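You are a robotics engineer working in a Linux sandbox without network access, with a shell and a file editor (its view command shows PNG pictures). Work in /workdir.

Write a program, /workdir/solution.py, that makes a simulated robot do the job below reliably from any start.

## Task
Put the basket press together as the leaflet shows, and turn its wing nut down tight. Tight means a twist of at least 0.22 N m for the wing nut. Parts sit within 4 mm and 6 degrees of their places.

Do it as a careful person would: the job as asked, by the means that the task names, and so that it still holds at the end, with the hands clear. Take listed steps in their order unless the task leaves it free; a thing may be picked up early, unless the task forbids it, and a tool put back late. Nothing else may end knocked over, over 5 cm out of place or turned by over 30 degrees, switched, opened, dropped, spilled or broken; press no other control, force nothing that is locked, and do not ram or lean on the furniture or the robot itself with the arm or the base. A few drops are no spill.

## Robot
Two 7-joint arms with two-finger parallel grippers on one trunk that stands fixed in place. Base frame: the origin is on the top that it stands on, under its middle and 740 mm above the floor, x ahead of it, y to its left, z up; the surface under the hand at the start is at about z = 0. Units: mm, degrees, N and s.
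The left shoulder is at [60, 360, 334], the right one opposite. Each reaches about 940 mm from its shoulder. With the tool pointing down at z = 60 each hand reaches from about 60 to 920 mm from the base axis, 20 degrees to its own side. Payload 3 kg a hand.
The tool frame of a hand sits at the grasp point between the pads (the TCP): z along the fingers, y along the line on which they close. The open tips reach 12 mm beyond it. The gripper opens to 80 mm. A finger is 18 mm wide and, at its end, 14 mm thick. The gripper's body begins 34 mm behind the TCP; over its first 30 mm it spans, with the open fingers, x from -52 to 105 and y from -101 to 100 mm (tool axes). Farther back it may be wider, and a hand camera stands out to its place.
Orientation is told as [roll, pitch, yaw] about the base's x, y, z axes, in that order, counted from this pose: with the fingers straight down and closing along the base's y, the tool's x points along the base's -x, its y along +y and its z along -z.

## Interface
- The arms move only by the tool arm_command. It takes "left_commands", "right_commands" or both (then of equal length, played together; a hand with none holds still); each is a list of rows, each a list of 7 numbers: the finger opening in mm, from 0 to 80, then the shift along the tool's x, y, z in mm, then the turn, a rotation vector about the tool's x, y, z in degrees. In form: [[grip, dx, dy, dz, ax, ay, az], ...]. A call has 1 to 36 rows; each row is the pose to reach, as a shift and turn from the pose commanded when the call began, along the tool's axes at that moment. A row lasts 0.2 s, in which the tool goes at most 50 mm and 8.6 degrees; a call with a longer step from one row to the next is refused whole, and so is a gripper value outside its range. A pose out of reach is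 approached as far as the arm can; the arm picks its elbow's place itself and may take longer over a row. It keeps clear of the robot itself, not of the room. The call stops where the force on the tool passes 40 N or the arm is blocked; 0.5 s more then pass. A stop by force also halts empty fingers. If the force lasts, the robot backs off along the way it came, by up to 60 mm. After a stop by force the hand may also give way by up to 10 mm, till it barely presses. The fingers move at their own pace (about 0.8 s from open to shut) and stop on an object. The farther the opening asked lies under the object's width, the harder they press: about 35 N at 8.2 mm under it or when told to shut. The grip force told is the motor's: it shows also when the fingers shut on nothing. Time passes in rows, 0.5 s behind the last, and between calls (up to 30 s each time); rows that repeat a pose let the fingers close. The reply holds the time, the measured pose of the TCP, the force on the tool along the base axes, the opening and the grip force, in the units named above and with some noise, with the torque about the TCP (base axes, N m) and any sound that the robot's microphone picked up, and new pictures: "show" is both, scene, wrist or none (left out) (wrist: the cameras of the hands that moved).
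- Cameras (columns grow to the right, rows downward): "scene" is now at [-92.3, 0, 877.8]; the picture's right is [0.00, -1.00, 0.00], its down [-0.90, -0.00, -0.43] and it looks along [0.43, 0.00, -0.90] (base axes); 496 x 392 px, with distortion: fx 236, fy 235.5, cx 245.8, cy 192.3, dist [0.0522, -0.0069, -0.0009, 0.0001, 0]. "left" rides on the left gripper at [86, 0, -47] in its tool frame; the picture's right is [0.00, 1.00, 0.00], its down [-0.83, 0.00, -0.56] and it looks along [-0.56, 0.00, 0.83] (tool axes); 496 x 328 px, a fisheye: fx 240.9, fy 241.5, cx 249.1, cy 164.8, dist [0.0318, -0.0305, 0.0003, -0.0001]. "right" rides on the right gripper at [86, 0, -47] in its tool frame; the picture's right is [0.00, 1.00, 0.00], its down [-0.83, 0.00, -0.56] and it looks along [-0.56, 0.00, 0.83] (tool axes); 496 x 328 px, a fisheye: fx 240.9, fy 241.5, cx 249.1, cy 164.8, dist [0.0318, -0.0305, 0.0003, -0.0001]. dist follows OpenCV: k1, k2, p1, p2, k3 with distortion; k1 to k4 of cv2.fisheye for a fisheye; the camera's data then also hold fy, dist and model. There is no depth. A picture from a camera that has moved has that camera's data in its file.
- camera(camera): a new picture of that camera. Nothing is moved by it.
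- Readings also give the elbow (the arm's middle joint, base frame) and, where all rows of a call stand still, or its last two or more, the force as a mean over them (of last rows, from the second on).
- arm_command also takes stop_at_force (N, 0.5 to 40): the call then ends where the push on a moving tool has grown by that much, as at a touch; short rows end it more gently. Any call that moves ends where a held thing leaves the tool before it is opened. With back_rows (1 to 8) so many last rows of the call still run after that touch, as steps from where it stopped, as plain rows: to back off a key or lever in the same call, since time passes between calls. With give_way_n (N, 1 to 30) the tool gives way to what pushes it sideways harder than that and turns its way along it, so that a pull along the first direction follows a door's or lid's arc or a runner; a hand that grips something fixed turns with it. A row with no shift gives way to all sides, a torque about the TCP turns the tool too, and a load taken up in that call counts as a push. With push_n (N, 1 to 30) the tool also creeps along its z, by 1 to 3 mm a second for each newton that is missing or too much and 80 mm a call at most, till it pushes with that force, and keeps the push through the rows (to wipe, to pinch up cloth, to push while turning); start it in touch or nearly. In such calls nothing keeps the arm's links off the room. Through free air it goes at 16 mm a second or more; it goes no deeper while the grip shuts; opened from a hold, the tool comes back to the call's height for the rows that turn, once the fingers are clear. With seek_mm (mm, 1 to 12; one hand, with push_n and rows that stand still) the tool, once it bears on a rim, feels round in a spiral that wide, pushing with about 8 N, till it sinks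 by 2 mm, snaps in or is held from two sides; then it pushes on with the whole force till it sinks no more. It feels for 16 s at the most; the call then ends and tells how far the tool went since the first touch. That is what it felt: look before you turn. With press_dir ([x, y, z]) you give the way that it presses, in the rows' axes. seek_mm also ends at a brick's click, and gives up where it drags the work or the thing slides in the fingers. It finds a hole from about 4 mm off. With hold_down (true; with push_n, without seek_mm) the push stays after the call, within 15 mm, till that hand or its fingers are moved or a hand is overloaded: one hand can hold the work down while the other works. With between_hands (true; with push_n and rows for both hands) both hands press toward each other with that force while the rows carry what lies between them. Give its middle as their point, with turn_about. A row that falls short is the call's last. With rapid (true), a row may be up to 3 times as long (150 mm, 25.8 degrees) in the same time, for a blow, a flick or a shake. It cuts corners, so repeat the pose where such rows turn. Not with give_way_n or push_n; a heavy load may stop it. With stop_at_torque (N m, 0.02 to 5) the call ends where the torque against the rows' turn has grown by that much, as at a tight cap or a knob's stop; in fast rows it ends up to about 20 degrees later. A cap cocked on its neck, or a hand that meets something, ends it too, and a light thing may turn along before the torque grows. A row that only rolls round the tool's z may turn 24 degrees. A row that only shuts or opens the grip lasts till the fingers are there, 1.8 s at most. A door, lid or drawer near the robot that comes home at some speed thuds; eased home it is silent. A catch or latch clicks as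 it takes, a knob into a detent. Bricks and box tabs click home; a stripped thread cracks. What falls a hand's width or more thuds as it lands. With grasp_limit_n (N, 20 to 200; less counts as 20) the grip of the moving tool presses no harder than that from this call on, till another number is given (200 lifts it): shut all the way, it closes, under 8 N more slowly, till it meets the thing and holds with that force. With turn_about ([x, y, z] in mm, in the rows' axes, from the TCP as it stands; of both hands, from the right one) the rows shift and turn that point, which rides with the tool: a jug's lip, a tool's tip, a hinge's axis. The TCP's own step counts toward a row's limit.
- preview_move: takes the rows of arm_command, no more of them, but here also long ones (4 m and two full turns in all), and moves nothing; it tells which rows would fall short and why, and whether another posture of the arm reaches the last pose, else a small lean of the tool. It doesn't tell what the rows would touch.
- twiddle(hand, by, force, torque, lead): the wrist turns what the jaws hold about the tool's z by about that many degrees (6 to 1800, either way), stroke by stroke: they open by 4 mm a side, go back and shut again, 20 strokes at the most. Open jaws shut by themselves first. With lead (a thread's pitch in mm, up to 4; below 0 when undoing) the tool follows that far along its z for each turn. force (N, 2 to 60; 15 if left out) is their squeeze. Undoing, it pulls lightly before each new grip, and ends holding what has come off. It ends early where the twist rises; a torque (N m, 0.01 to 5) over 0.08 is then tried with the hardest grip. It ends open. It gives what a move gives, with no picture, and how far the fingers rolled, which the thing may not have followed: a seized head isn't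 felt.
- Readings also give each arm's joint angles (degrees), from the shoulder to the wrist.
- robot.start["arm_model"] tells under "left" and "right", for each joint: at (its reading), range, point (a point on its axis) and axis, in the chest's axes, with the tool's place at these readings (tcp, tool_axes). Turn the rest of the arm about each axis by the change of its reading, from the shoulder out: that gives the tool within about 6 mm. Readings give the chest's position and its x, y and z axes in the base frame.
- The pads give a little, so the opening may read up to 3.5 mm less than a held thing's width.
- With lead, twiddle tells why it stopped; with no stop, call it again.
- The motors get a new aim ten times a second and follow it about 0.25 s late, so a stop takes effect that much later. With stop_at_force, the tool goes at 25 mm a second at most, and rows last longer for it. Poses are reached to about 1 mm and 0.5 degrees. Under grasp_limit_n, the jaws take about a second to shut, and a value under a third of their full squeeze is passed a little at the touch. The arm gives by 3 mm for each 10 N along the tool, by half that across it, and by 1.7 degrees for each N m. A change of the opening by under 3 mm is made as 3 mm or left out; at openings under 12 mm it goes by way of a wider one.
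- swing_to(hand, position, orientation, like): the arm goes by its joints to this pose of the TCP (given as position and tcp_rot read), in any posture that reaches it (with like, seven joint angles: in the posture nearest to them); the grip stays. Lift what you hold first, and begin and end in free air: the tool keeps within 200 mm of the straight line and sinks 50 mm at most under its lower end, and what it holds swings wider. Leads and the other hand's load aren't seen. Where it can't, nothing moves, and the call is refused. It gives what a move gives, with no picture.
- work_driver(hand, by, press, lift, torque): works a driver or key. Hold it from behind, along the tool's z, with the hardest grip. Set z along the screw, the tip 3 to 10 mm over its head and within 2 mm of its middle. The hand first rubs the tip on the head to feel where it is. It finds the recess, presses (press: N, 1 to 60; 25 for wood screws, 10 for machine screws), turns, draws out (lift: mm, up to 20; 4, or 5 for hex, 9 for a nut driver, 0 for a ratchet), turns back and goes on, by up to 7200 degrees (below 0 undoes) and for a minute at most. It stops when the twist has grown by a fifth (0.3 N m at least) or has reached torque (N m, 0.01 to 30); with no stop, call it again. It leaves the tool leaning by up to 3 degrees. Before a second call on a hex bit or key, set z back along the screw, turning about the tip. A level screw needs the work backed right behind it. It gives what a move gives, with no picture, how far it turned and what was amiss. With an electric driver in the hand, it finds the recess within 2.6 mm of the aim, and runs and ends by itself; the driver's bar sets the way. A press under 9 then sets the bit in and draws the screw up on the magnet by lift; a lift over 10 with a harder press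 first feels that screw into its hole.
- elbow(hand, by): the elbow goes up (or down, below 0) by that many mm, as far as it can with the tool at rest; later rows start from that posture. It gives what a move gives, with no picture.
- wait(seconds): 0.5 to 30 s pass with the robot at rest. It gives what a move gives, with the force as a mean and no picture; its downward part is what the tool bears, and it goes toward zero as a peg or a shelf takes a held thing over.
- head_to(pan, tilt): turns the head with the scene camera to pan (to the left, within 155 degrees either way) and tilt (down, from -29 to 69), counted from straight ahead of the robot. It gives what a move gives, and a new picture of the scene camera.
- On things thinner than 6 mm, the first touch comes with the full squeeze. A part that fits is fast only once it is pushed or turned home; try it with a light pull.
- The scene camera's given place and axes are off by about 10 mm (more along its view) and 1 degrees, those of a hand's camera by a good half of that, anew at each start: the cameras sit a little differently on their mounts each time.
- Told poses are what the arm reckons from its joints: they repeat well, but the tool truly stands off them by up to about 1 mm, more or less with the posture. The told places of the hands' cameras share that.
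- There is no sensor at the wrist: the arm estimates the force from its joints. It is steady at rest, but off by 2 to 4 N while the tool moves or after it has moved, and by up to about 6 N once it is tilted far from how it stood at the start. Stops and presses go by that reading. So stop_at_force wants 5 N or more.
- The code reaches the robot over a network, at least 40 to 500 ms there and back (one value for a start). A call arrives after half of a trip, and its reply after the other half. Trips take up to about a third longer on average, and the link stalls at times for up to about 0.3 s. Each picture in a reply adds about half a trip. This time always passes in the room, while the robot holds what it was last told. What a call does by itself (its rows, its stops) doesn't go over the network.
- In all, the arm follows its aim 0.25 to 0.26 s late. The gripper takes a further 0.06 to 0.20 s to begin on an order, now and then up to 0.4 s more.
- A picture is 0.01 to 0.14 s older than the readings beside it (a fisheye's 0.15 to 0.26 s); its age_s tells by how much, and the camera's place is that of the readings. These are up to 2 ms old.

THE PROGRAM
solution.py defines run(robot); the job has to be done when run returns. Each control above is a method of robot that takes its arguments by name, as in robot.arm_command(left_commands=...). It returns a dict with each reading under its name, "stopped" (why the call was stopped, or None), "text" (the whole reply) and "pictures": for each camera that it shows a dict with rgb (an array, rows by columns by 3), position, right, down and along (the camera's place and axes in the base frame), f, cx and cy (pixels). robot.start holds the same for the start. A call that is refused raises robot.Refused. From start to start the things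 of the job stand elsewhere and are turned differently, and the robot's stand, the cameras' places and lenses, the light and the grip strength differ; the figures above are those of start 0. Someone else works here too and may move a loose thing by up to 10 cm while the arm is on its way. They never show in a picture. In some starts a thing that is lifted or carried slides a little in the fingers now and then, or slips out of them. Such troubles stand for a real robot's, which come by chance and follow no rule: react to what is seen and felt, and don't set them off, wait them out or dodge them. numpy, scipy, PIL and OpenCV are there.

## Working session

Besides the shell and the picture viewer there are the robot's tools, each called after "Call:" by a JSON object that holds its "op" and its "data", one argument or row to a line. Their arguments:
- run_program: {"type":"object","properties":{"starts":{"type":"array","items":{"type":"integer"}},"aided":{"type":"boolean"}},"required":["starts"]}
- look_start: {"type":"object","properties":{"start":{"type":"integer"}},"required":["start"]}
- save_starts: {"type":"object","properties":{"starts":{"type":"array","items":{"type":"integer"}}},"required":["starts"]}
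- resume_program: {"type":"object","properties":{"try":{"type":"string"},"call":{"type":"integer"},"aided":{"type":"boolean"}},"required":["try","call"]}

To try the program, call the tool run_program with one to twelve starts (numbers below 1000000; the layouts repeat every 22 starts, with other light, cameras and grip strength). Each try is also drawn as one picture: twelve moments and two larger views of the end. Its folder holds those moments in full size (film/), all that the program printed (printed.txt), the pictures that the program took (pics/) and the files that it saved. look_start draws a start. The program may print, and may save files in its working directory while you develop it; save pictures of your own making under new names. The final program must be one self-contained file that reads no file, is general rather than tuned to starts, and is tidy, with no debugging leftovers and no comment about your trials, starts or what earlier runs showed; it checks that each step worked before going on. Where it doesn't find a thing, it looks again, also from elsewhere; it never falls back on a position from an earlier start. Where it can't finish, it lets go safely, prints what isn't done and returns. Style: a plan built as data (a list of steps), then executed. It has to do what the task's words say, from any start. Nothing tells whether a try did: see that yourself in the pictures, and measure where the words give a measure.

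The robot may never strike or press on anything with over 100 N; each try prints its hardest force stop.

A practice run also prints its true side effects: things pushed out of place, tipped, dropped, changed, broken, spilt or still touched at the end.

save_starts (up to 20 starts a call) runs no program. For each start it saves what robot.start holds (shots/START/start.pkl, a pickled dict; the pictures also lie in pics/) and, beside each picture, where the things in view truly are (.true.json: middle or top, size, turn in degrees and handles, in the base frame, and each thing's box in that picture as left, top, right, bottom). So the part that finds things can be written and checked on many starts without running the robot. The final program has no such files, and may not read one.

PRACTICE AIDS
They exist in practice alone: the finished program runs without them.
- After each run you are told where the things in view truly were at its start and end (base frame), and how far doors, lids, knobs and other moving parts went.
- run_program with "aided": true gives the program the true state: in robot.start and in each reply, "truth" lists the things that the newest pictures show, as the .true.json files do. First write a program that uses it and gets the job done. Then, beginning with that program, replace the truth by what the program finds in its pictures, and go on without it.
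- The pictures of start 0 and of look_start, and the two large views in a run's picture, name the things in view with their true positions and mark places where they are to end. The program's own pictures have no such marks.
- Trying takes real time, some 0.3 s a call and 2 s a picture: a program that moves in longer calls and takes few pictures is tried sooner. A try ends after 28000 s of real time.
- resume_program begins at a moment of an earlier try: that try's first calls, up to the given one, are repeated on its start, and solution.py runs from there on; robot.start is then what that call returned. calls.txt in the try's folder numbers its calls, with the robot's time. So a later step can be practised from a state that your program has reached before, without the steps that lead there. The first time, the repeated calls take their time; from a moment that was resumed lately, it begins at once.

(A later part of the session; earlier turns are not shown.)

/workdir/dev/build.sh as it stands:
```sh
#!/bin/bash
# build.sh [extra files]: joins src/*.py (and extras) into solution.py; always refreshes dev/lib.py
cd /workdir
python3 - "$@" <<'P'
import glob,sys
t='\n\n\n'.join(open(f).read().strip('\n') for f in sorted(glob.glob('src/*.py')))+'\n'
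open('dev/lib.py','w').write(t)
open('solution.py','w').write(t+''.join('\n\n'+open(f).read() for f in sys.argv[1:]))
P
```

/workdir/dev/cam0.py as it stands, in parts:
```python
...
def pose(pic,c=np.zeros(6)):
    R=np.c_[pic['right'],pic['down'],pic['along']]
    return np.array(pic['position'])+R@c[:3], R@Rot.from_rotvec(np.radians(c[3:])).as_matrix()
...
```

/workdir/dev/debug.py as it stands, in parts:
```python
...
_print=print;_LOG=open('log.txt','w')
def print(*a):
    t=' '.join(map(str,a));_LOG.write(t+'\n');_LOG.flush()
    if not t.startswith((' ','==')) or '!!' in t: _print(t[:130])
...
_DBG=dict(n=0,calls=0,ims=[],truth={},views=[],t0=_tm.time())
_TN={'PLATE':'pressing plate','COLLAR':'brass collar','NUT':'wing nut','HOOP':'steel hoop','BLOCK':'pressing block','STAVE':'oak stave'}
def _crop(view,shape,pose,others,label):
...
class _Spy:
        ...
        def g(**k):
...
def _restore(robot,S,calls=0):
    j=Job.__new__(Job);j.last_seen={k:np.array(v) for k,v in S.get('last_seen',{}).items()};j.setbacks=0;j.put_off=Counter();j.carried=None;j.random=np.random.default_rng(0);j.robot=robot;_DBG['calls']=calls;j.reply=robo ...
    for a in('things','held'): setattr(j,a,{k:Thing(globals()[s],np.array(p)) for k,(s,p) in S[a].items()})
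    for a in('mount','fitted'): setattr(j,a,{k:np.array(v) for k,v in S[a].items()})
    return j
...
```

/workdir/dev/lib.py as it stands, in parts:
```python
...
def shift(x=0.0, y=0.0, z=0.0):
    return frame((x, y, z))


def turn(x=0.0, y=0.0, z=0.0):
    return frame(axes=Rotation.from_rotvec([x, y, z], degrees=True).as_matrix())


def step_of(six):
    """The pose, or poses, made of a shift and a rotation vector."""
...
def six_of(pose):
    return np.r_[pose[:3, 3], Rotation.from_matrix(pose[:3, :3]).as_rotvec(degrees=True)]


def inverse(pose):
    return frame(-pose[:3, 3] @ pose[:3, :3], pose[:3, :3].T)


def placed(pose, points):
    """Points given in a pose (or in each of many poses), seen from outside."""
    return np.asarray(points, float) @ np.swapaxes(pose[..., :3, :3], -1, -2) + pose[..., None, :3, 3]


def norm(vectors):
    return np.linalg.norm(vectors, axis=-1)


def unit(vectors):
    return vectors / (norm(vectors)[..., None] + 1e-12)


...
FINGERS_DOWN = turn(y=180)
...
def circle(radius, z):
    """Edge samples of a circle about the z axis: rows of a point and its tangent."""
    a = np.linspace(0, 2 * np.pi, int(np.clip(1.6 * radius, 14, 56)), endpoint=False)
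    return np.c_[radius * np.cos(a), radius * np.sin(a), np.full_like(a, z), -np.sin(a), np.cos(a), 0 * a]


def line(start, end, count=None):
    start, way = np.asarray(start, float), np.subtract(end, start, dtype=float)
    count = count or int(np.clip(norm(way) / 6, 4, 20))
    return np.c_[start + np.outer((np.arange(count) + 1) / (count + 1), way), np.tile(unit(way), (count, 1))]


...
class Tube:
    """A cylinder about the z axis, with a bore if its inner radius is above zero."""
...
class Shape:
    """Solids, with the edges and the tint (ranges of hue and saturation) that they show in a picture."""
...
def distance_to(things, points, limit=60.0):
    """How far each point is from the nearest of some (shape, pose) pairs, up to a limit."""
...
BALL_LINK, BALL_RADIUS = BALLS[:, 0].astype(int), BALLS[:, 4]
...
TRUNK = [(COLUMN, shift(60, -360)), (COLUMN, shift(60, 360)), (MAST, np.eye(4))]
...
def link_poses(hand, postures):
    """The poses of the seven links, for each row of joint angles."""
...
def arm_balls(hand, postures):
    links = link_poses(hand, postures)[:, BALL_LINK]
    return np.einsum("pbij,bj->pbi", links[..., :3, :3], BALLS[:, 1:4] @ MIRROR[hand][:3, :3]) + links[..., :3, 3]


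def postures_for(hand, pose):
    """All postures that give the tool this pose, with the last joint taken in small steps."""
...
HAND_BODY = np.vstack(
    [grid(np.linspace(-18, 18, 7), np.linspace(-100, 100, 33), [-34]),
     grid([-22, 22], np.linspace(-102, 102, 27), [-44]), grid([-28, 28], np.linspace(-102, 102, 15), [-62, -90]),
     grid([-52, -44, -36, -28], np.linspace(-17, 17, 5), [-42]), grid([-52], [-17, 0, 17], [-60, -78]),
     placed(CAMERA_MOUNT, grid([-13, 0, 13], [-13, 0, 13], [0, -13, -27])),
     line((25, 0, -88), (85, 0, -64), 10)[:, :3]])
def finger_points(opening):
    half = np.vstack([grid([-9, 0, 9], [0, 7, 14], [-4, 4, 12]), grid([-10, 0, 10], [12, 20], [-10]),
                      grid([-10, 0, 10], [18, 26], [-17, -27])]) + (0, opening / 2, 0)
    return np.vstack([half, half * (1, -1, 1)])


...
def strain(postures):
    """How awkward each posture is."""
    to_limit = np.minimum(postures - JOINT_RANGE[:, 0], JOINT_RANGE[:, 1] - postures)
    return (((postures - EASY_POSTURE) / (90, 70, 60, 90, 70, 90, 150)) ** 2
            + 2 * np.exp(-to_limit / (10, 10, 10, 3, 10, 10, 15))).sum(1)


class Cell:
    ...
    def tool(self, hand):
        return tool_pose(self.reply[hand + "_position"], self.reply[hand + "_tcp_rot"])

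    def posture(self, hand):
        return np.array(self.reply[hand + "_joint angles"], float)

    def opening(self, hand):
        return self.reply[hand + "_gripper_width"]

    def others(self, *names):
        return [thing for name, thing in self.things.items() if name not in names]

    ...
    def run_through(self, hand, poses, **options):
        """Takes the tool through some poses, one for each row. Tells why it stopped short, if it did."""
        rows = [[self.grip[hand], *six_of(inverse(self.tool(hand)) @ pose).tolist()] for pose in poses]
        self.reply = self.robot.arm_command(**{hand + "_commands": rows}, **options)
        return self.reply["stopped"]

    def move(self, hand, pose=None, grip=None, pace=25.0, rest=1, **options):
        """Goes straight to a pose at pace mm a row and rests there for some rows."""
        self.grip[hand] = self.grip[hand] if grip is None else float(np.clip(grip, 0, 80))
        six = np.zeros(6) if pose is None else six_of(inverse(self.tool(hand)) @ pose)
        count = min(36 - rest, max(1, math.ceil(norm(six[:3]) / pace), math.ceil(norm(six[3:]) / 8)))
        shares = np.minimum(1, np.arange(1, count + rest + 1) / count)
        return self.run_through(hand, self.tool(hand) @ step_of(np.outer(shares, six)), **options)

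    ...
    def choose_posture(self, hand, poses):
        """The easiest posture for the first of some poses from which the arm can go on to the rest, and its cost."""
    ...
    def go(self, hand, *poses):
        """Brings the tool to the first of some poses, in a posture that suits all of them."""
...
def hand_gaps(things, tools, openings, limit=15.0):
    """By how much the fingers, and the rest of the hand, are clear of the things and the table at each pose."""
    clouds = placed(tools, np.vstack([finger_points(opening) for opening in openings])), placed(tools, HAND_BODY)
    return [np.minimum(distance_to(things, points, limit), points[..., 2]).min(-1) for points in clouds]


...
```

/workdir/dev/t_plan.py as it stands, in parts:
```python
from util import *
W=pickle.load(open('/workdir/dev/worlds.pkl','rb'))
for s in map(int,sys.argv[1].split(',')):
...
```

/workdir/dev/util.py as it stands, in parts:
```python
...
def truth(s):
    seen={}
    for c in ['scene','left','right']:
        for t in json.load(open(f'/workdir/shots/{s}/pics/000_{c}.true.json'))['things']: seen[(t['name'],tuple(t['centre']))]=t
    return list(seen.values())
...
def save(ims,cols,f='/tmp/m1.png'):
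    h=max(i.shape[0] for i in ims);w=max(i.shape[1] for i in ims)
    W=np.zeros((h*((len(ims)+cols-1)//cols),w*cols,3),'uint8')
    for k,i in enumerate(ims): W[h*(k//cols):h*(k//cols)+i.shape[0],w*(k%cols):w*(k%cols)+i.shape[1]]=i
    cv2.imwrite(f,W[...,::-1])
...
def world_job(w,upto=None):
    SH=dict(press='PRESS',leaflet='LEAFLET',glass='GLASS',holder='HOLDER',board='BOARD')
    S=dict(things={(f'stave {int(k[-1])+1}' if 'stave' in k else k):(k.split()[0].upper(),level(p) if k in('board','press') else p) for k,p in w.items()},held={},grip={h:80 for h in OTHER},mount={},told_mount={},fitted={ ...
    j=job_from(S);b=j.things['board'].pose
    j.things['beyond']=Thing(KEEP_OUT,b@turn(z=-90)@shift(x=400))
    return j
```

```bash
cd /workdir/dev; cat > t_probe.py <<'E'
from util import *
D=pickle.load(open('/workdir/runs/024_start5/probe.pkl','rb'))
from collections import Counter
print(Counter((d['msg'][0].split(': ')[1].split(';')[0] if d['msg'] else '') for d in D))
def feats(q,w):
    b=arm_balls('right',np.array(q,float))[0];T=link_poses('right',q)[0,6]
    dt=lambda P:distance_to(TRUNK,placed(T,P),200.).min()
    n=len(HAND_BODY)
    own=norm(b[:,None]-b[None])-BALL_RADIUS-BALL_RADIUS[:,None]
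    tr=distance_to(TRUNK,b,200.)-BALL_RADIUS
    return [dt(finger_points(w)),dt(HAND_BODY[:-37]),dt(HAND_BODY[-37:]),tr[BALL_LINK==5].min(),tr[BALL_LINK==4].min(),own[BALL_LINK==6][:,BALL_LINK<=1].min(),own[BALL_LINK==5][:,BALL_LINK<=1].min(),own[BALL_LINK==4][:,BALL_LINK<=1].min()]
if __name__=='__main__':
  print('fing body cam L5 L4 | 6 5 4')
  for d in D[:90]:
    m=d['msg'][0] if d['msg'] else ''
    print('B' if 'body' in m else 'o' if m else '-',np.round(feats(d['q'],d['w'])).astype(int),int(d['w']),d['T'][:3,3].round(),d['q'].round()[[3,5]])
E
python3 t_probe.py
```

```text
Counter({"the arm would meet the robot's body": 103, 'joint 4 at its end (1 is at the shoulder)': 22, 'joint 2, 4 at its end (1 is at the shoulder)': 5, '': 5, 'joint 5, 6 at its end (1 is at the shoulder)': 4, 'joint 1, 7 at its end (1 is at the shoulder)': 2, 'joint 7 at its end (1 is at the shoulder)': 1})
fing body cam L5 L4 | 6 5 4
o [ 62  66 159 102 142 126  82  65] 40 [ 188. -273.   87.] [174.  56.]
o [ 88  89 186 125 142 145 105  75] 40 [ 212. -256.   87.] [170.  57.]
B [ 82  41 135 113 142 111  96  70] 40 [ 209. -255.   81.] [172.  53.]
B [ 92  45 166 105 109  89  39  64] 40 [ 220. -250.  112.] [174.  97.]
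B [ 62  34 138 129 119  85  61  76] 40 [ 186. -266.  113.] [170. 100.]
B [ 64  28 116 145 142  73  77  83] 40 [ 186. -264.  114.] [167. 105.]
B [ 77  32  90 143 142  69  77  83] 40 [ 200. -253.  102.] [167. 107.]
o [135 113  61 102  23 113  39  64] 80 [ 237. -232.   85.] [174.  70.]
o [137  94  72  98  25 120  43  65] 80 [ 260. -240.   88.] [174.  81.]
o [172 121 108 101  74 113  39  64] 80 [ 298. -216.  101.] [174.  23.]
o [180 137  94 104 142 147  83  65] 80 [ 293. -208.  103.] [174.  20.]
B [155 130  55  87 142  64  16  80] 80 [ 262. -238.  104.] [168. -11.]
B [187 143  88  57 142  89  13  79] 80 [ 294. -220.  101.] [168.  10.]
B [168 128  55  64 142  74  12  65] 80 [ 272. -250.  106.] [174.  -0.]
o [ 42  44  85 108 112  99 106  66] 80 [ 191. -423.   96.] [173.  56.]
B [ 44  41  71 107 134  71  43  67] 80 [ 190. -431.   91.] [173.  80.]
B [ 43  40  92 122 142  71  59  74] 80 [ 196. -419.   90.] [170.  80.]
B [ 43  54 121 150 142  77 110  96] 80 [ 192. -413.   94.] [161.  86.]
B [ 42  26  90 102 133  62  39  64] 80 [ 197. -428.   88.] [174.  74.]
B [ 43  28  75 106 134  50  40  65] 80 [ 194. -431.  102.] [174.  81.]
o [ 86  65  62 106 130  62  39  65] 80 [ 223. -444.  102.] [174.  96.]
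B [ 53  31  40 111 138  68  51  70] 40 [ 204. -393.   84.] [172. 100.]
B [ 54  67  29 123 142  82  62  75] 40 [ 189. -390.   77.] [170.  88.]
B [ 43  27  59 127 142  52  62  76] 40 [ 184. -407.   93.] [169.  85.]
B [ 51  26  53 105 138  60  42  66] 40 [ 196. -384.   77.] [173.  82.]
B [ 63  36  79 129 142  82  71  79] 40 [ 217. -363.   63.] [168.  79.]
B [ 72  38  79 112 142  84  52  71] 40 [ 233. -362.   59.] [171.  74.]
B [ 57  21  43 112 142  56  50  70] 40 [ 204. -378.   86.] [172.  87.]
B [ 68  51  37  55 142  78  19  74] 80 [ 234. -394.   52.] [170.  -1.]
B [ 94  57  74  54 142 110  39  77] 80 [ 271. -426.   37.] [169.  15.]
B [ 55  45 131  66 142  97  60  75] 80 [ 206. -315.   60.] [170. -14.]
B [ 38  45 137 103 142 113 114 104] 80 [ 194. -313.   63.] [158. -28.]
B [ 50  45 139 104 142 114 116 106] 80 [ 188. -303.   66.] [157. -27.]
o [ 82  80 174 143 142 142 151 122] 80 [ 216. -287.   73.] [150. -33.]
o [ 87  87 181 150 142 149 158 125] 80 [ 222. -285.   71.] [149. -33.]
o [ 93  92 187 150 142 154 162 126] 80 [ 229. -282.   70.] [148. -33.]
o [ 97  97 191 150 142 158 166 128] 80 [ 234. -280.   69.] [147. -33.]
B [ 50  39 122 134 112 115 120  77] 40 [ 184. -291.   68.] [166.  60.]
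o [ 51  31  80 101  91 113  78  46] 40 [ 180. -280.   75.] [174.  51.]
B [ 59  31 121  96  98 120 104  48] 40 [ 187. -264.   68.] [168.  57.]
o [101  56 128 103  80 131 103  51] 40 [ 218. -240.   86.] [174.  43.]
o [ 63  39  91  98  92 110 107  64] 40 [ 181. -260.  100.] [174.  56.]
B [ 48  41  86 110 107  92 112  66] 40 [ 170. -273.  115.] [173.  63.]
B [ 49  35  92  89  97 100 116  69] 40 [ 170. -270.  104.] [172.  62.]
o [ 80  57  59 105 128  69  38  64] 40 [ 210. -438.   99.] [174. 101.]
o [132 131  54 105 124  99  39  64] 40 [ 248. -444.  106.] [174. 108.]
- [ 81  72  28 112 132  67  45  68] 40 [ 199. -432.  101.] [172. 104.]
o [ 68  69  15 105 127  65  39  64] 40 [ 191. -418.  103.] [174. 117.]
o [ 98  97  35 105 124  79  40  65] 40 [ 221. -426.   97.] [174. 114.]
B [114 129  64 142 142  94  78  83] 40 [ 242. -414.   90.] [167.  92.]
o [131 137  55 104 128 105  39  65] 40 [ 260. -412.   90.] [174.  87.]
- [ 62  83  41 114 110 103  99  70] 40 [ 186. -308.   90.] [172.  59.]
B [ 46  67  30 114 103 102 101  66] 40 [ 174. -329.   95.] [171.  64.]
B [ 48  76  35 130 120  86 113  77] 40 [ 176. -325.  111.] [169.  70.]
o [ 54  26  49 104  77  58 106  55] 40 [ 200. -347.  114.] [174.  67.]
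o [ 52  66  32 102  89  92 102  64] 40 [ 185. -346.   95.] [174.  60.]
B [ 46  78  35 131 121  73 131  78] 40 [ 183. -347.  107.] [169.  69.]
B [ 59  78  17 101  72  76  39  64] 40 [ 187. -331.   85.] [174.  81.]
B [ 49  54  80 117  93  81 111  87] 80 [ 182. -265.  103.] [165.  68.]
o [ 72  48 118 105  18  99  75  82] 80 [ 198. -236.  110.] [167.  63.]
o [ 95  59 145  93  -2 128  85  86] 80 [ 223. -217.  104.] [165.  61.]
B [121  86 179  94 -36 161 129 105] 80 [ 249. -194.  103.] [157.  68.]
B [131  96 188  99 -40 170 141 110] 80 [ 258. -185.  104.] [155.  67.]
B [131  96 188 100 -40 169 140 110] 80 [ 258. -185.  104.] [156.  67.]
B [131  96 188 100 -40 169 140 110] 80 [ 258. -185.  104.] [156.  67.]
o [ 68  81 174 100  91 141  91  64] 40 [ 207. -424.   68.] [174.  45.]
B [118 109 200 104  73 127  41  20] 40 [ 241. -441.   77.] [174.  43.]
- [ 52  70 147 129 125 108  64  67] 40 [ 177. -414.   97.] [169.  65.]
B [ 40  35 145 125 107  47  66  66] 40 [ 180. -408.  115.] [170.  71.]
B [ 40  50 143 140 135  58  77  81] 40 [ 174. -411.  114.] [167.  72.]
B [ 44  40  93 137 142  57  71  80] 40 [ 189. -391.  101.] [168.  69.]
B [ 46  30  98 119 142  50  55  71] 40 [ 194. -385.  103.] [171.  68.]
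B [ 61  43 124  47 142  92  37  76] 40 [ 215. -379.   50.] [169.  -3.]
B [ 56  43 134  81 142  79  47  92] 40 [ 208. -371.   59.] [163. -19.]
B [ 71  42 133  81 142  54  29  85] 40 [ 204. -385.   83.] [166. -26.]
B [ 92  57 151  81 142  57  15  78] 40 [ 239. -396.   81.] [168. -17.]
B [132  99 179  87 142  68  18  85] 40 [ 274. -402.   84.] [166. -10.]
- [ 81  49 137  73 142  49  13  83] 40 [ 214. -388.   82.] [167. -19.]
B [ 60  42 132  72 142  99  57  87] 40 [ 201. -400.   42.] [165. -12.]
o [ 91  59  83 106  25  86  40  65] 80 [ 214. -228.  108.] [174. 106.]
B [126  97 152 145   6  95  76  83] 80 [ 246. -207.   97.] [167.  95.]
B [126  97 152 145   6  95  76  83] 80 [ 246. -207.   97.] [167.  95.]
B [126  97 152 145   6  95  76  83] 80 [ 246. -207.   97.] [167.  95.]
B [126  97 152 145   6  95  76  83] 80 [ 246. -207.   97.] [167.  95.]
B [126  97 152 145   6  95  76  83] 80 [ 246. -207.   97.] [167.  95.]
B [126  97 152 145   6  95  76  83] 80 [ 246. -207.   97.] [167.  95.]
B [ 37  46  60 122 142 121 121  78] 40 [ 181. -410.   60.] [169.  56.]
B [ 49  34 125 139 142 102 136  84] 40 [ 199. -392.   77.] [166.  64.]
o [ 45  24 119 105 131  70 102  64] 40 [ 194. -395.  106.] [174.  61.]
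o [ 52   6 126 106 128  40  39  65] 40 [ 206. -396.  111.] [174. 122.]
```

```bash
cd /workdir/dev; cat > /tmp/a.py <<'E'
from t_probe import *
import matplotlib
E
python3 -c "import matplotlib" 2>&1 | tail -1
cat > /tmp/a.py <<'E'
from t_probe import *
im=np.full((900,1500,3),255,'uint8')
def pt(k,r,z): return (int(k*500+(r-50)*4),int(880-z*2.6))
for k in range(3):
    for r in range(50,171,10): cv2.line(im,pt(k,r,0),pt(k,r,330),(220,220,220));cv2.putText(im,str(r),pt(k,r,-6),0,.4,(0,0,0))
    for z in range(0,331,20): cv2.line(im,pt(k,50,z),pt(k,170,z),(220,220,220));cv2.putText(im,str(z),pt(k,50,z),0,.4,(0,0,0))
for d in D:
    m=d['msg'][0] if d['msg'] else ''
    for k,P in enumerate((finger_points(d['w']),HAND_BODY[:-37],HAND_BODY[-37:])):
        p=placed(d['T'],P)-(60,-360,0);r=np.hypot(p[:,0],p[:,1]);i=r.argmin()
        if r[i]<170: cv2.circle(im,pt(k,r[i],p[i,2]),4,(255,0,0) if 'body' in m else (0,150,0),-1 if d['w']>60 else 1)
save([im],1)
E
PYTHONPATH=$PYTHONPATH:/workdir/dev python3 /tmp/a.py
```

```text
ModuleNotFoundError: No module named 'matplotlib'
Counter({"the arm would meet the robot's body": 103, 'joint 4 at its end (1 is at the shoulder)': 22, 'joint 2, 4 at its end (1 is at the shoulder)': 5, '': 5, 'joint 5, 6 at its end (1 is at the shoulder)': 4, 'joint 1, 7 at its end (1 is at the shoulder)': 2, 'joint 7 at its end (1 is at the shoulder)': 1})
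```

View /tmp/m1.png

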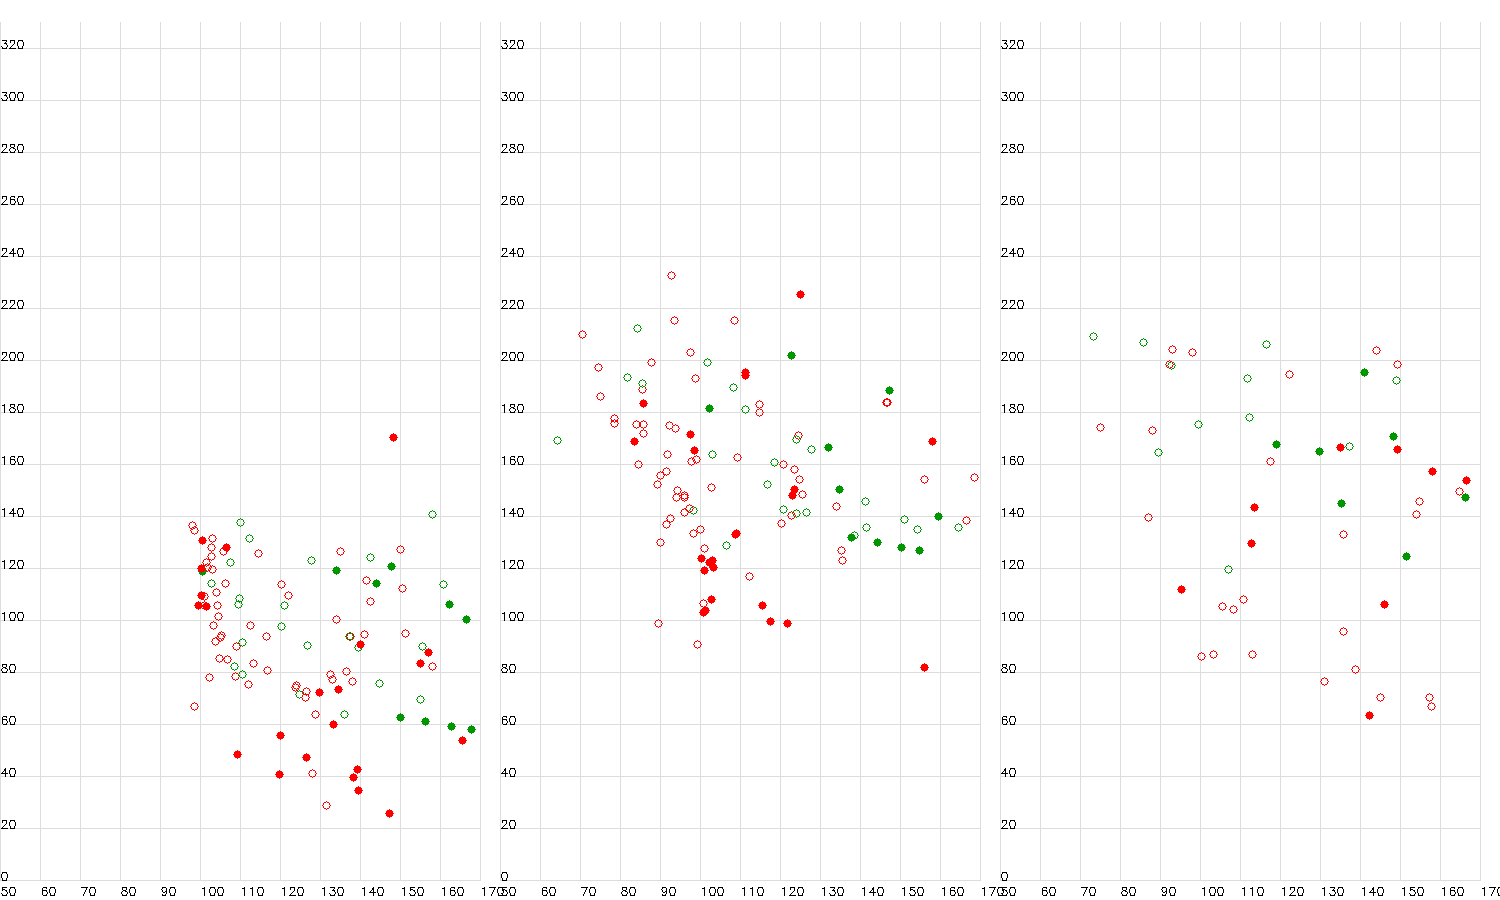

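```bash
cd /workdir/dev; cat > /tmp/a.py <<'E'
from util import *
W=pickle.load(open('/workdir/dev/worlds.pkl','rb'))
for s in range(22):
    T=truth(s);o=[]
    for t in T:
        if t['name'] in('wing nut','pressing plate','brass collar','pressing block'):
            d=np.subtract(t['centre'][:2],(60,-360))
            if norm(d)<200: o.append(f"{t['name'].split()[1]} r{norm(d):.0f} az{math.degrees(math.atan2(d[1],d[0])):.0f} z{t['centre'][2]:.0f} yaw{t['yaw']:.0f} tilt{t.get('tilt')}")
    if s in W and 'nut' in W[s] and not any('nut' in x for x in o):
        p=W[s]['nut'];d=p[:2,3]-(60,-360);o.append(f"(nut r{norm(d):.0f} az{math.degrees(math.atan2(d[1],d[0])):.0f} z{p[2,3]:.0f} x{p[:3,0]} z{p[:3,2]})")
    print(s,*o,sep=' | ')
for s in (14,16): print(W[s]['nut'])
E
PYTHONPATH=$PYTHONPATH:/workdir/dev python3 /tmp/a.py
cd /workdir; python3 - <<'E'
S=open('/workdir/runs/022_start5/state_166.txt').read()
open('/workdir/dev/x2.py','w').write('_S='+S+'''
def run(robot):
    j=_restore(robot,_S,166);rng=np.random.default_rng(2);D=[];t0=_tm.time()
    def ok(P,w): return min(g.min() for g in hand_gaps(j.others(),np.array(P),[w]))>3
    def outw(T):
        return unit(np.r_[T[:2,3]-(60,-360),0])
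    while _tm.time()-t0<700:
        h='right' if _tm.time()-t0<560 else 'left';w=float(rng.choice([0,20,40]))
        az=rng.uniform(-60,50) if h=='right' else rng.uniform(-25,40)
        T=shift(60,-360)@turn(z=az)@shift(175,0,rng.uniform(24,34))@turn(z=rng.uniform(-60,60) if h=='right' else rng.uniform(20,90))@turn(y=rng.uniform(0,55))@turn(z=rng.uniform(0,360))@FINGERS_DOWN
        if not ok([T],w) or j.choose_posture(h,[T,shift(*(-45*outw(T)))@T])[1]>7: continue
        try: j.move(h,grip=w,rest=0);j.go(h,T)
        except (Trouble,robot.Refused) as e: continue
        for k in range(4):
            T=j.tool(h)
            for _ in range(80):
                A=shift(*(outw(T)*(12 if k else 0)))@T
                B=shift(*(rng.normal(size=3)*(2,12,8)))@A@turn(*(rng.normal(size=3)*(6,6,12))) if k else A
                C=shift(*(-outw(B)*(40 if k else 75)))@B
                if ok([A,B,C,(B+C)/2],w) and B[2,3]<36: break
            else: break
            P=[A]
            n=max(2,int(norm(six_of(inverse(A)@B)[3:])/8)+1)
            P+=[A@step_of(six_of(inverse(A)@B)*s) for s in np.linspace(0,1,n+1)[1:]]+[B@step_of(six_of(inverse(B)@C)*s) for s in np.linspace(0,1,9)[1:]]
            j.run_through(h,P)
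            msg=[v for q,v in j.reply.items() if 'out of reach' in q]
            D.append(dict(h=h,q=j.posture(h),T=j.tool(h),w=j.opening(h),msg=msg,stopped=j.reply['stopped'],n=len(P)))
            if j.reply['stopped']: _print(j.reply['stopped']);break
        j.move(h,shift(*(outw(j.tool(h))*60+(0,0,40)))@j.tool(h))
        _pk.dump(D,open('probe.pkl','wb'))
    _print(len(D))
''')
E
dev/build.sh dev/debug.py dev/x2.py
```

```text
0 | plate r181 az46 z25 yaw25 tilt0 | nut r125 az-14 z24 yaw-78 tilt0
1 | plate r178 az5 z25 yaw92 tilt0 | nut r161 az-34 z24 yaw-126 tilt0
2 | nut r184 az-2 z24 yaw96 tilt0
3 | plate r184 az-12 z25 yaw-17 tilt0 | nut r173 az-52 z14 yaw129 tilt0
4 | plate r163 az36 z25 yaw-22 tilt0 | nut r180 az-12 z24 yaw-148 tilt0
5 | plate r196 az-14 z25 yaw5 tilt0 | nut r170 az53 z14 yaw-151 tilt0
6 | nut r164 az17 z24 yaw-146 tilt0
7 | plate r187 az17 z25 yaw87 tilt0 | nut r142 az-32 z18 yaw-154 tilt27
8 | plate r199 az26 z25 yaw3 tilt0 | nut r187 az57 z14 yaw97 tilt0
9 | plate r196 az59 z20 yaw-138 tilt9 | nut r121 az15 z14 yaw-120 tilt0
10 | plate r163 az54 z20 yaw26 tilt9 | nut r144 az20 z24 yaw6 tilt0
11 | plate r156 az32 z23 yaw114 tilt14
12 | plate r186 az54 z21 yaw-156 tilt9 | nut r194 az-13 z24 yaw106 tilt0
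13 | nut r145 az3 z24 yaw70 tilt0
14 | plate r177 az37 z25 yaw134 tilt0 | nut r112 az-2 z12 yaw111 tilt90
15 | plate r197 az50 z24 yaw83 tilt15 | nut r167 az2 z24 yaw125 tilt0
16 | plate r177 az23 z25 yaw96 tilt0 | (nut r111 az-18 z11 x[ 0.1  -0.96  0.25] z[-1.   -0.1   0.02])
17 | plate r161 az44 z21 yaw63 tilt10 | (nut r116 az-17 z12 x[0.07 1.   0.01] z[-0.02 -0.01  1.  ])
18 | plate r149 az63 z21 yaw-82 tilt10 | nut r125 az20 z24 yaw-48 tilt0
19 | plate r182 az32 z25 yaw-60 tilt0 | nut r182 az-16 z24 yaw-128 tilt0
20 | plate r183 az33 z25 yaw-59 tilt0 | nut r153 az-27 z24 yaw-124 tilt0
21 | nut r152 az-9 z24 yaw116 tilt0
[[   0.36   -0.06   -0.93  172.36]
 [  -0.9     0.26   -0.36 -364.66]
 [   0.26    0.96    0.04   10.2 ]
 [   0.      0.      0.      1.  ]]
[[   0.1    -0.01   -1.    166.04]
 [  -0.96    0.25   -0.1  -393.5 ]
 [   0.25    0.97    0.02   10.57]
 [   0.      0.      0.      1.  ]]
```

Call:
{"op": "resume_program", "data": {
  "try": "022_start5",
  "call": 166,
  "aided": true
}}

```text
start 5: the program ran to its end; ended at 1338 s after 490 calls; force stops 0; side effects: none; picture: runs/025_start5/film.png
truly, at the start (base frame, mm): basket press middle [323.0, 9.0, 77.0], turned 118.0 degrees; oak stave middle [433.0, 377.0, 53.0], turned -88.0 degrees; oak stave middle [435.0, 319.0, 53.0], turned -88.0 degrees; oak stave middle [438.0, 261.0, 53.0], turned -88.0 degrees; oak stave middle [440.0, 203.0, 53.0], turned -88.0 degrees; oak stave middle [313.0, 373.0, 53.0], turned -88.0 degrees; oak stave middle [315.0, 315.0, 53.0], turned -88.0 degrees; oak stave middle [318.0, 257.0, 53.0], turned -88.0 degrees; oak stave middle [320.0, 199.0, 53.0], turned -88.0 degrees; pressing plate middle [250.0, -409.0, 25.0], turned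 5.0 degrees; steel hoop middle [411.0, -227.0, 17.0], turned 123.0 degrees; pressing block middle [465.0, -404.0, 45.0], turned 147.0 degrees; brass collar middle [393.0, -366.0, 15.0], turned 104.0 degrees; wing nut middle [163.0, -225.0, 14.0], turned -151.0 degrees; press leaflet middle [616.0, 8.0, 133.0], turned -90.0 degrees; fittings board middle [332.0, -304.0, 5.0], turned -93.0 degrees
truly, at the end (base frame, mm): basket press middle [323.0, 9.0, 77.0], turned 118.0 degrees; oak stave middle [433.0, 377.0, 53.0], turned -88.0 degrees; oak stave middle [435.0, 319.0, 53.0], turned -88.0 degrees; oak stave middle [438.0, 261.0, 53.0], turned -88.0 degrees; oak stave middle [440.0, 203.0, 53.0], turned -88.0 degrees; oak stave middle [313.0, 373.0, 53.0], turned -88.0 degrees; oak stave middle [315.0, 315.0, 53.0], turned -88.0 degrees; oak stave middle [318.0, 257.0, 53.0], turned -88.0 degrees; oak stave middle [320.0, 199.0, 53.0], turned -88.0 degrees; pressing plate middle [313.0, 5.0, 45.0], turned 18.0 degrees; steel hoop middle [412.0, -227.0, 17.0], turned 123.0 degrees; pressing block middle [313.0, 5.0, 95.0], turned -140.0 degrees; brass collar middle [314.0, 4.0, 135.0], turned 161.0 degrees; wing nut middle [314.0, 4.0, 162.0], turned 118.0 degrees; fittings board middle [332.0, -304.0, 5.0], turned -93.0 degrees; glass holder middle [245.0, -565.0, 38.0], turned -91.0 degrees
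stopped in row 5 (right hand): the arm was blocked (arm near the robot's body); the commanded pose is now the measured one
169
```

```bash
cd /workdir/dev; cat > /tmp/a.py <<'E'
from util import *
D=pickle.load(open('/workdir/runs/025_start5/probe.pkl','rb'))
print(Counter((d['h'],d['msg'][0].split(': ')[1].split(';')[0] if d['msg'] else '') for d in D))
for d in D:
    if d['stopped']: print(d)
im=np.full((900,1500,3),255,'uint8')
def pt(k,x,y): return (int(k*500+(x-20)*3.2),int(450-y*3.2))
for k in range(3):
    for r in range(60,171,10): cv2.circle(im[:,k*500:k*500+500],pt(0,0,0),int(r*3.2),(210,210,210));cv2.putText(im,str(r),pt(k,r,0),0,.4,(0,0,0))
for d in D:
    m=d['msg'][0] if d['msg'] else ''
    for k,P in enumerate((finger_points(d['w']),HAND_BODY[:-37],HAND_BODY[-37:])):
        p=placed(d['T'],P)-(60,-360,0);r=np.hypot(p[:,0],p[:,1]);i=(r+0.15*p[:,2]).argmin()
        if r[i]<160:
            cv2.circle(im,pt(k,*p[i,:2]),4,(255,0,0) if 'body' in m else (0,150,0),-1 if d['h']=='right' else 1)
            cv2.putText(im,str(int(p[i,2])),pt(k,p[i,0]+2,p[i,1]),0,.33,(0,0,200))
save([im],1)
E
PYTHONPATH=$PYTHONPATH:/workdir/dev python3 /tmp/a.py
```

```text
Counter({('right', "the arm would meet the robot's body"): 127, ('left', "the arm would meet the robot's body"): 34, ('right', 'joint 4 at its end (1 is at the shoulder)'): 5, ('right', ''): 1, ('left', 'the arm would meet the other arm'): 1, ('left', 'joint 2, 7 at its end (1 is at the shoulder)'): 1})
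{'h': 'right', 'q': array([   6.7,   26.7,  -53.9,  165. , -126.1,  -14.2,  -60.9]), 'T': array([[   0.76,   -0.61,   -0.24,  172.1 ],
       [  -0.63,   -0.78,    0.  , -469.  ],
       [  -0.18,    0.15,   -0.97,   30.  ],
       [   0.  ,    0.  ,    0.  ,    1.  ]]), 'w': 20.0, 'msg': [], 'stopped': "stopped in row 5 (right hand): the arm was blocked (arm near the robot's body); the commanded pose is now the measured one", 'n': 11}
```

View /tmp/m1.png

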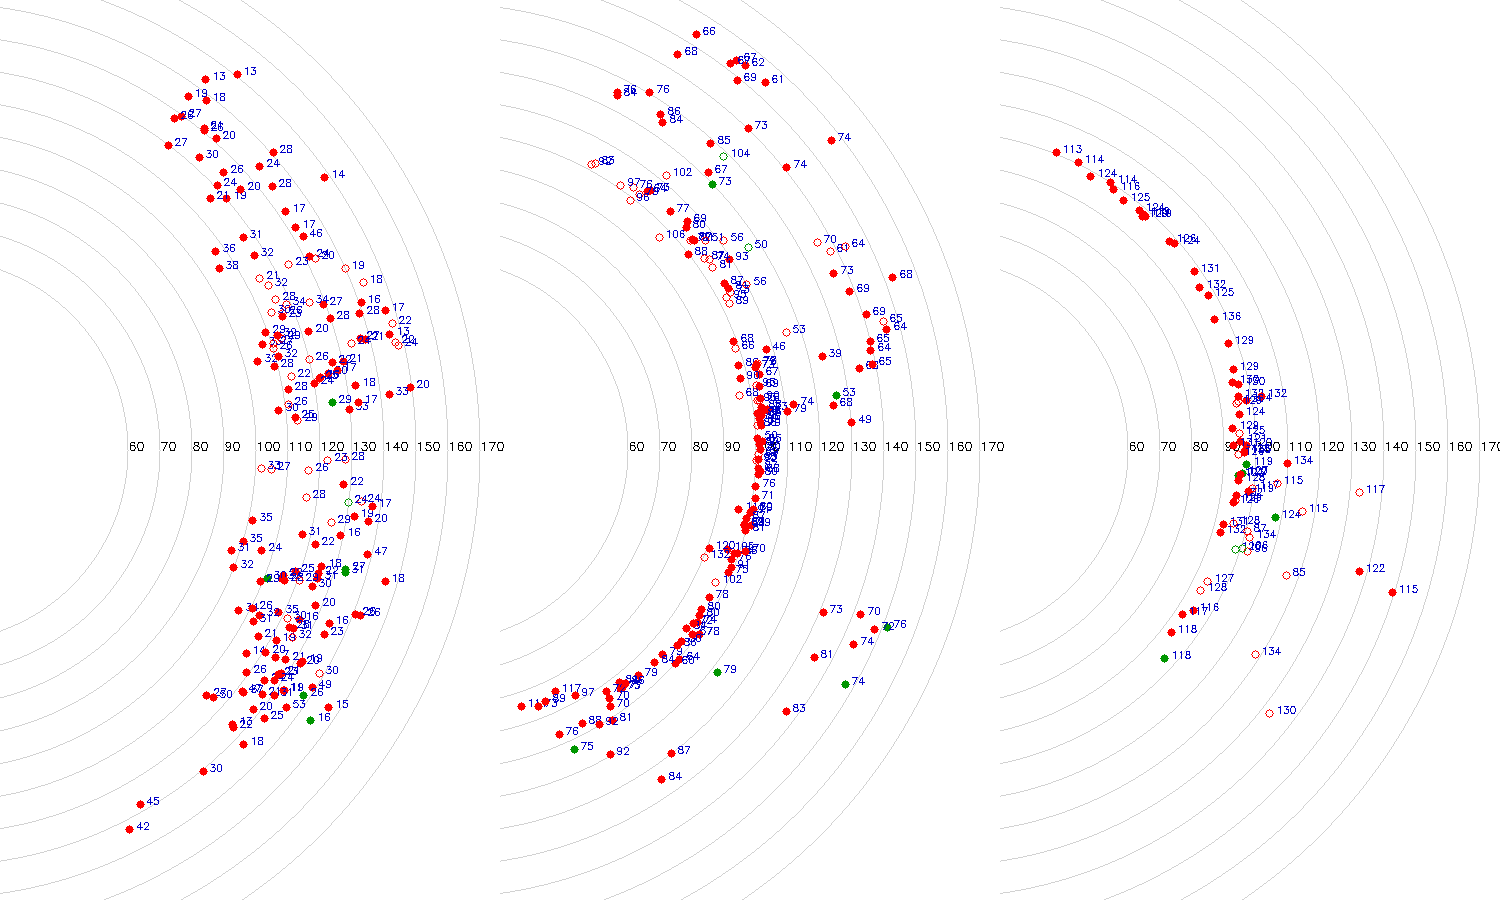

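```bash
cd /workdir/dev; cat > /tmp/a.py <<'E'
from util import *
D=pickle.load(open('/workdir/runs/025_start5/probe.pkl','rb'))+pickle.load(open('/workdir/runs/024_start5/probe.pkl','rb'))
B=np.array(['body' in ''.join(d['msg']) for d in D])
def rz(d,P):
    p=placed(d['T'],P)-(60,-360,0);return np.hypot(p[:,0],p[:,1]),p[:,2]
for name,f in (('fing',lambda d:finger_points(d['w'])),('fing80',lambda d:finger_points(80)),('body',lambda d:HAND_BODY[:-63]),('bump',lambda d:HAND_BODY[-63:-37]),('cam',lambda d:HAND_BODY[-37:-10]),('strut',lambda d:HAND_BODY[-10:])):
    o=[]
    for z0 in range(10,220,15):
        v=[]
        for d in D:
            r,z=rz(d,f(d));m=(z>=z0)&(z<z0+15)
            if m.any(): v.append(r[m].min())
        v=np.sort(v)
        if len(v): o.append(f"{z0}:"+'/'.join(f'{x:.0f}' for x in v[[0,min(2,len(v)-1),min(8,len(v)-1)]]))
    print(name,*o)
E
PYTHONPATH=$PYTHONPATH:/workdir/dev python3 /tmp/a.py
```

```text
fing 10:106/107/113 25:98/100/107 40:105/108/112 55:99/109/115 70:102/105/111 85:103/105/109 100:100/101/104 115:100/102/103 130:98/101/108 145:104/106/114 160:107/113/132 175:150/198/198
fing80 10:87/91/99 25:76/80/94 40:76/84/98 55:90/92/103 70:89/99/105 85:91/95/104 100:89/96/100 115:87/88/99 130:90/91/96 145:89/92/100 160:92/97/103 175:95/107/198
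body 10:134/142/180 25:116/120/131 40:99/107/115 55:94/98/104 70:86/92/99 85:86/88/98 100:84/87/96 115:83/88/94 130:88/90/96 145:85/89/92 160:64/81/92 175:66/79/86 190:72/79/88 205:71/84/93
bump 10:163/170/181 25:155/157/170 40:110/151/170 55:99/100/106 70:94/95/97 85:94/96/98 100:97/97/101 115:100/101/103 130:100/106/109 145:102/108/119 160:107/113/134 175:115/133/150 190:129/152/192 205:143/174/205
cam 10:213/226/238 25:209/212/220 40:146/207/217 55:118/142/207 70:105/116/139 85:99/102/116 100:95/98/103 115:92/93/95 130:87/93/95 145:92/94/97 160:75/90/107 175:75/88/103 190:75/87/110 205:73/97/157
strut 40:220/224/257 55:206/213/219 70:163/199/205 85:131/166/188 100:123/129/151 115:119/124/128 130:120/124/126 145:143/151/179 160:122/143/156 175:105/127/156 190:104/125/172 205:168/168/168
```

```bash
cd /workdir/dev; cat > /tmp/a.py <<'E'
from util import *
W=pickle.load(open('/workdir/dev/worlds.pkl','rb'))
FOOT=Shape([Tube(0,70,0,135)])
for s in (14,16):
    j=world_job(W[s]);b=j.things['board'].pose;print(placed(b,[(-145,-120,0),(-145,120,0),(145,120,0),(145,-120,0)]).round().tolist(),{k:t.pose[:2,3].round().tolist() for k,t in j.things.items() if 'glass' in k or 'holder' in k})
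    oth=j.others('nut','plate','collar','hoop','block');c=j.things['nut'].pose[:3,3]
    A=[(a,l,r) for a in range(-90,91,15) for l in range(20,75,5) for r in range(0,360,10)]
    R=np.array([turn(z=a)@turn(y=l)@turn(z=r)@FINGERS_DOWN for a,l,r in A])
    tip=placed(R,finger_points(0));low=tip[...,2].min(1)
    for dx in (0,6):
      for h in (4,8,12,16):
        T=R.copy();T[:,:3,3]=c*(1,1,0)+(dx,0,0)-placed(R,[(0,0,10)])[:,0]*(1,1,0);T[:,2,3]=h-low
        f,g=hand_gaps(oth,T,[0]);k=distance_to([(FOOT,shift(60,-360))],placed(T,np.vstack([HAND_BODY,finger_points(0)])),100.).min(1)-30
        ok=np.flatnonzero((g>3)&(k>0)&(f>1))
        out=[]
        for i in ok[np.argsort(-np.minimum(g[ok]-3,k[ok]))][:6]:
            out.append((A[i],round(float(g[i])),round(float(k[i])),[round(float(strain(postures_for(hd,T[i])).min(initial=99)),1) for hd in('right','left')]))
        print(s,dx,h,len(ok),out)
E
PYTHONPATH=$PYTHONPATH:/workdir/dev python3 /tmp/a.py
```

```text
[[208.0, -425.0, 0.0], [185.0, -186.0, 0.0], [473.0, -157.0, 0.0], [497.0, -396.0, 0.0]] {'glass': [312.0, -585.0], 'holder': [227.0, -668.0]}
14 0 4 0 []
14 0 8 0 []
14 0 12 1 [((15, 50, 20), 5, 0, [0.7, 3.3])]
14 0 16 5 [((0, 50, 30), 5, 1, [0.7, 4.4]), ((-30, 40, 230), 5, 0, [5.8, 99.0]), ((15, 50, 20), 8, 0, [0.7, 3.3]), ((0, 55, 20), 3, 2, [0.4, 4.8]), ((15, 55, 20), 3, 1, [0.5, 3.4])]
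14 6 4 0 []
14 6 8 4 [((-30, 45, 340), 4, 4, [1.4, 99.0]), ((-15, 35, 150), 7, 1, [5.4, 4.7]), ((-15, 35, 230), 3, 3, [6.0, 4.1]), ((-30, 35, 230), 5, 0, [6.4, 99.0])]
14 6 12 14 [((-30, 45, 340), 8, 4, [1.5, 99.0]), ((-15, 35, 220), 6, 4, [6.5, 4.0]), ((-15, 35, 230), 7, 3, [6.3, 4.0]), ((15, 50, 20), 5, 6, [0.6, 3.3]), ((-30, 35, 240), 4, 3, [6.4, 99.0]), ((-30, 35, 170), 4, 2, [6.4, 99.0])]
14 6 16 31 [((15, 50, 20), 8, 6, [0.6, 3.3]), ((0, 35, 140), 8, 5, [5.7, 3.1]), ((-30, 45, 340), 12, 4, [1.6, 99.0]), ((-15, 40, 150), 7, 5, [4.1, 99.0]), ((-15, 35, 220), 10, 4, [6.8, 3.9]), ((-30, 50, 340), 7, 5, [0.9, 99.0])]
[[204.0, -443.0, 0.0], [169.0, -205.0, 0.0], [456.0, -163.0, 0.0], [491.0, -401.0, 0.0]] {'glass': [310.0, -585.0], 'holder': [226.0, -545.0]}
16 0 4 0 []
16 0 8 0 []
16 0 12 0 []
16 0 16 2 [((-15, 50, 30), 7, 0, [0.7, 99.0]), ((-15, 55, 20), 3, 0, [0.5, 99.0])]
16 6 4 1 [((0, 40, 30), 7, 0, [2.6, 99.0])]
16 6 8 9 [((-15, 35, 150), 7, 3, [5.5, 99.0]), ((0, 45, 30), 5, 3, [1.2, 99.0]), ((-30, 35, 230), 5, 2, [5.8, 99.0]), ((-60, 55, 350), 4, 2, [0.9, 99.0]), ((-45, 45, 340), 4, 3, [1.5, 99.0]), ((-15, 40, 40), 3, 2, [2.9, 99.0])]
16 6 12 20 [((0, 45, 30), 9, 3, [1.3, 99.0]), ((-15, 35, 150), 11, 3, [5.9, 99.0]), ((-30, 35, 160), 7, 3, [6.3, 99.0]), ((-45, 45, 340), 8, 3, [1.6, 99.0]), ((-30, 35, 220), 6, 2, [6.5, 99.0]), ((-15, 40, 40), 7, 2, [3.3, 99.0])]
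16 6 16 34 [((0, 50, 20), 9, 4, [0.7, 99.0]), ((-15, 40, 150), 7, 5, [4.4, 99.0]), ((-15, 50, 30), 7, 5, [0.6, 99.0]), ((0, 50, 30), 7, 4, [0.6, 99.0]), ((0, 45, 30), 12, 3, [1.3, 99.0]), ((-45, 50, 340), 7, 3, [1.0, 99.0])]
```

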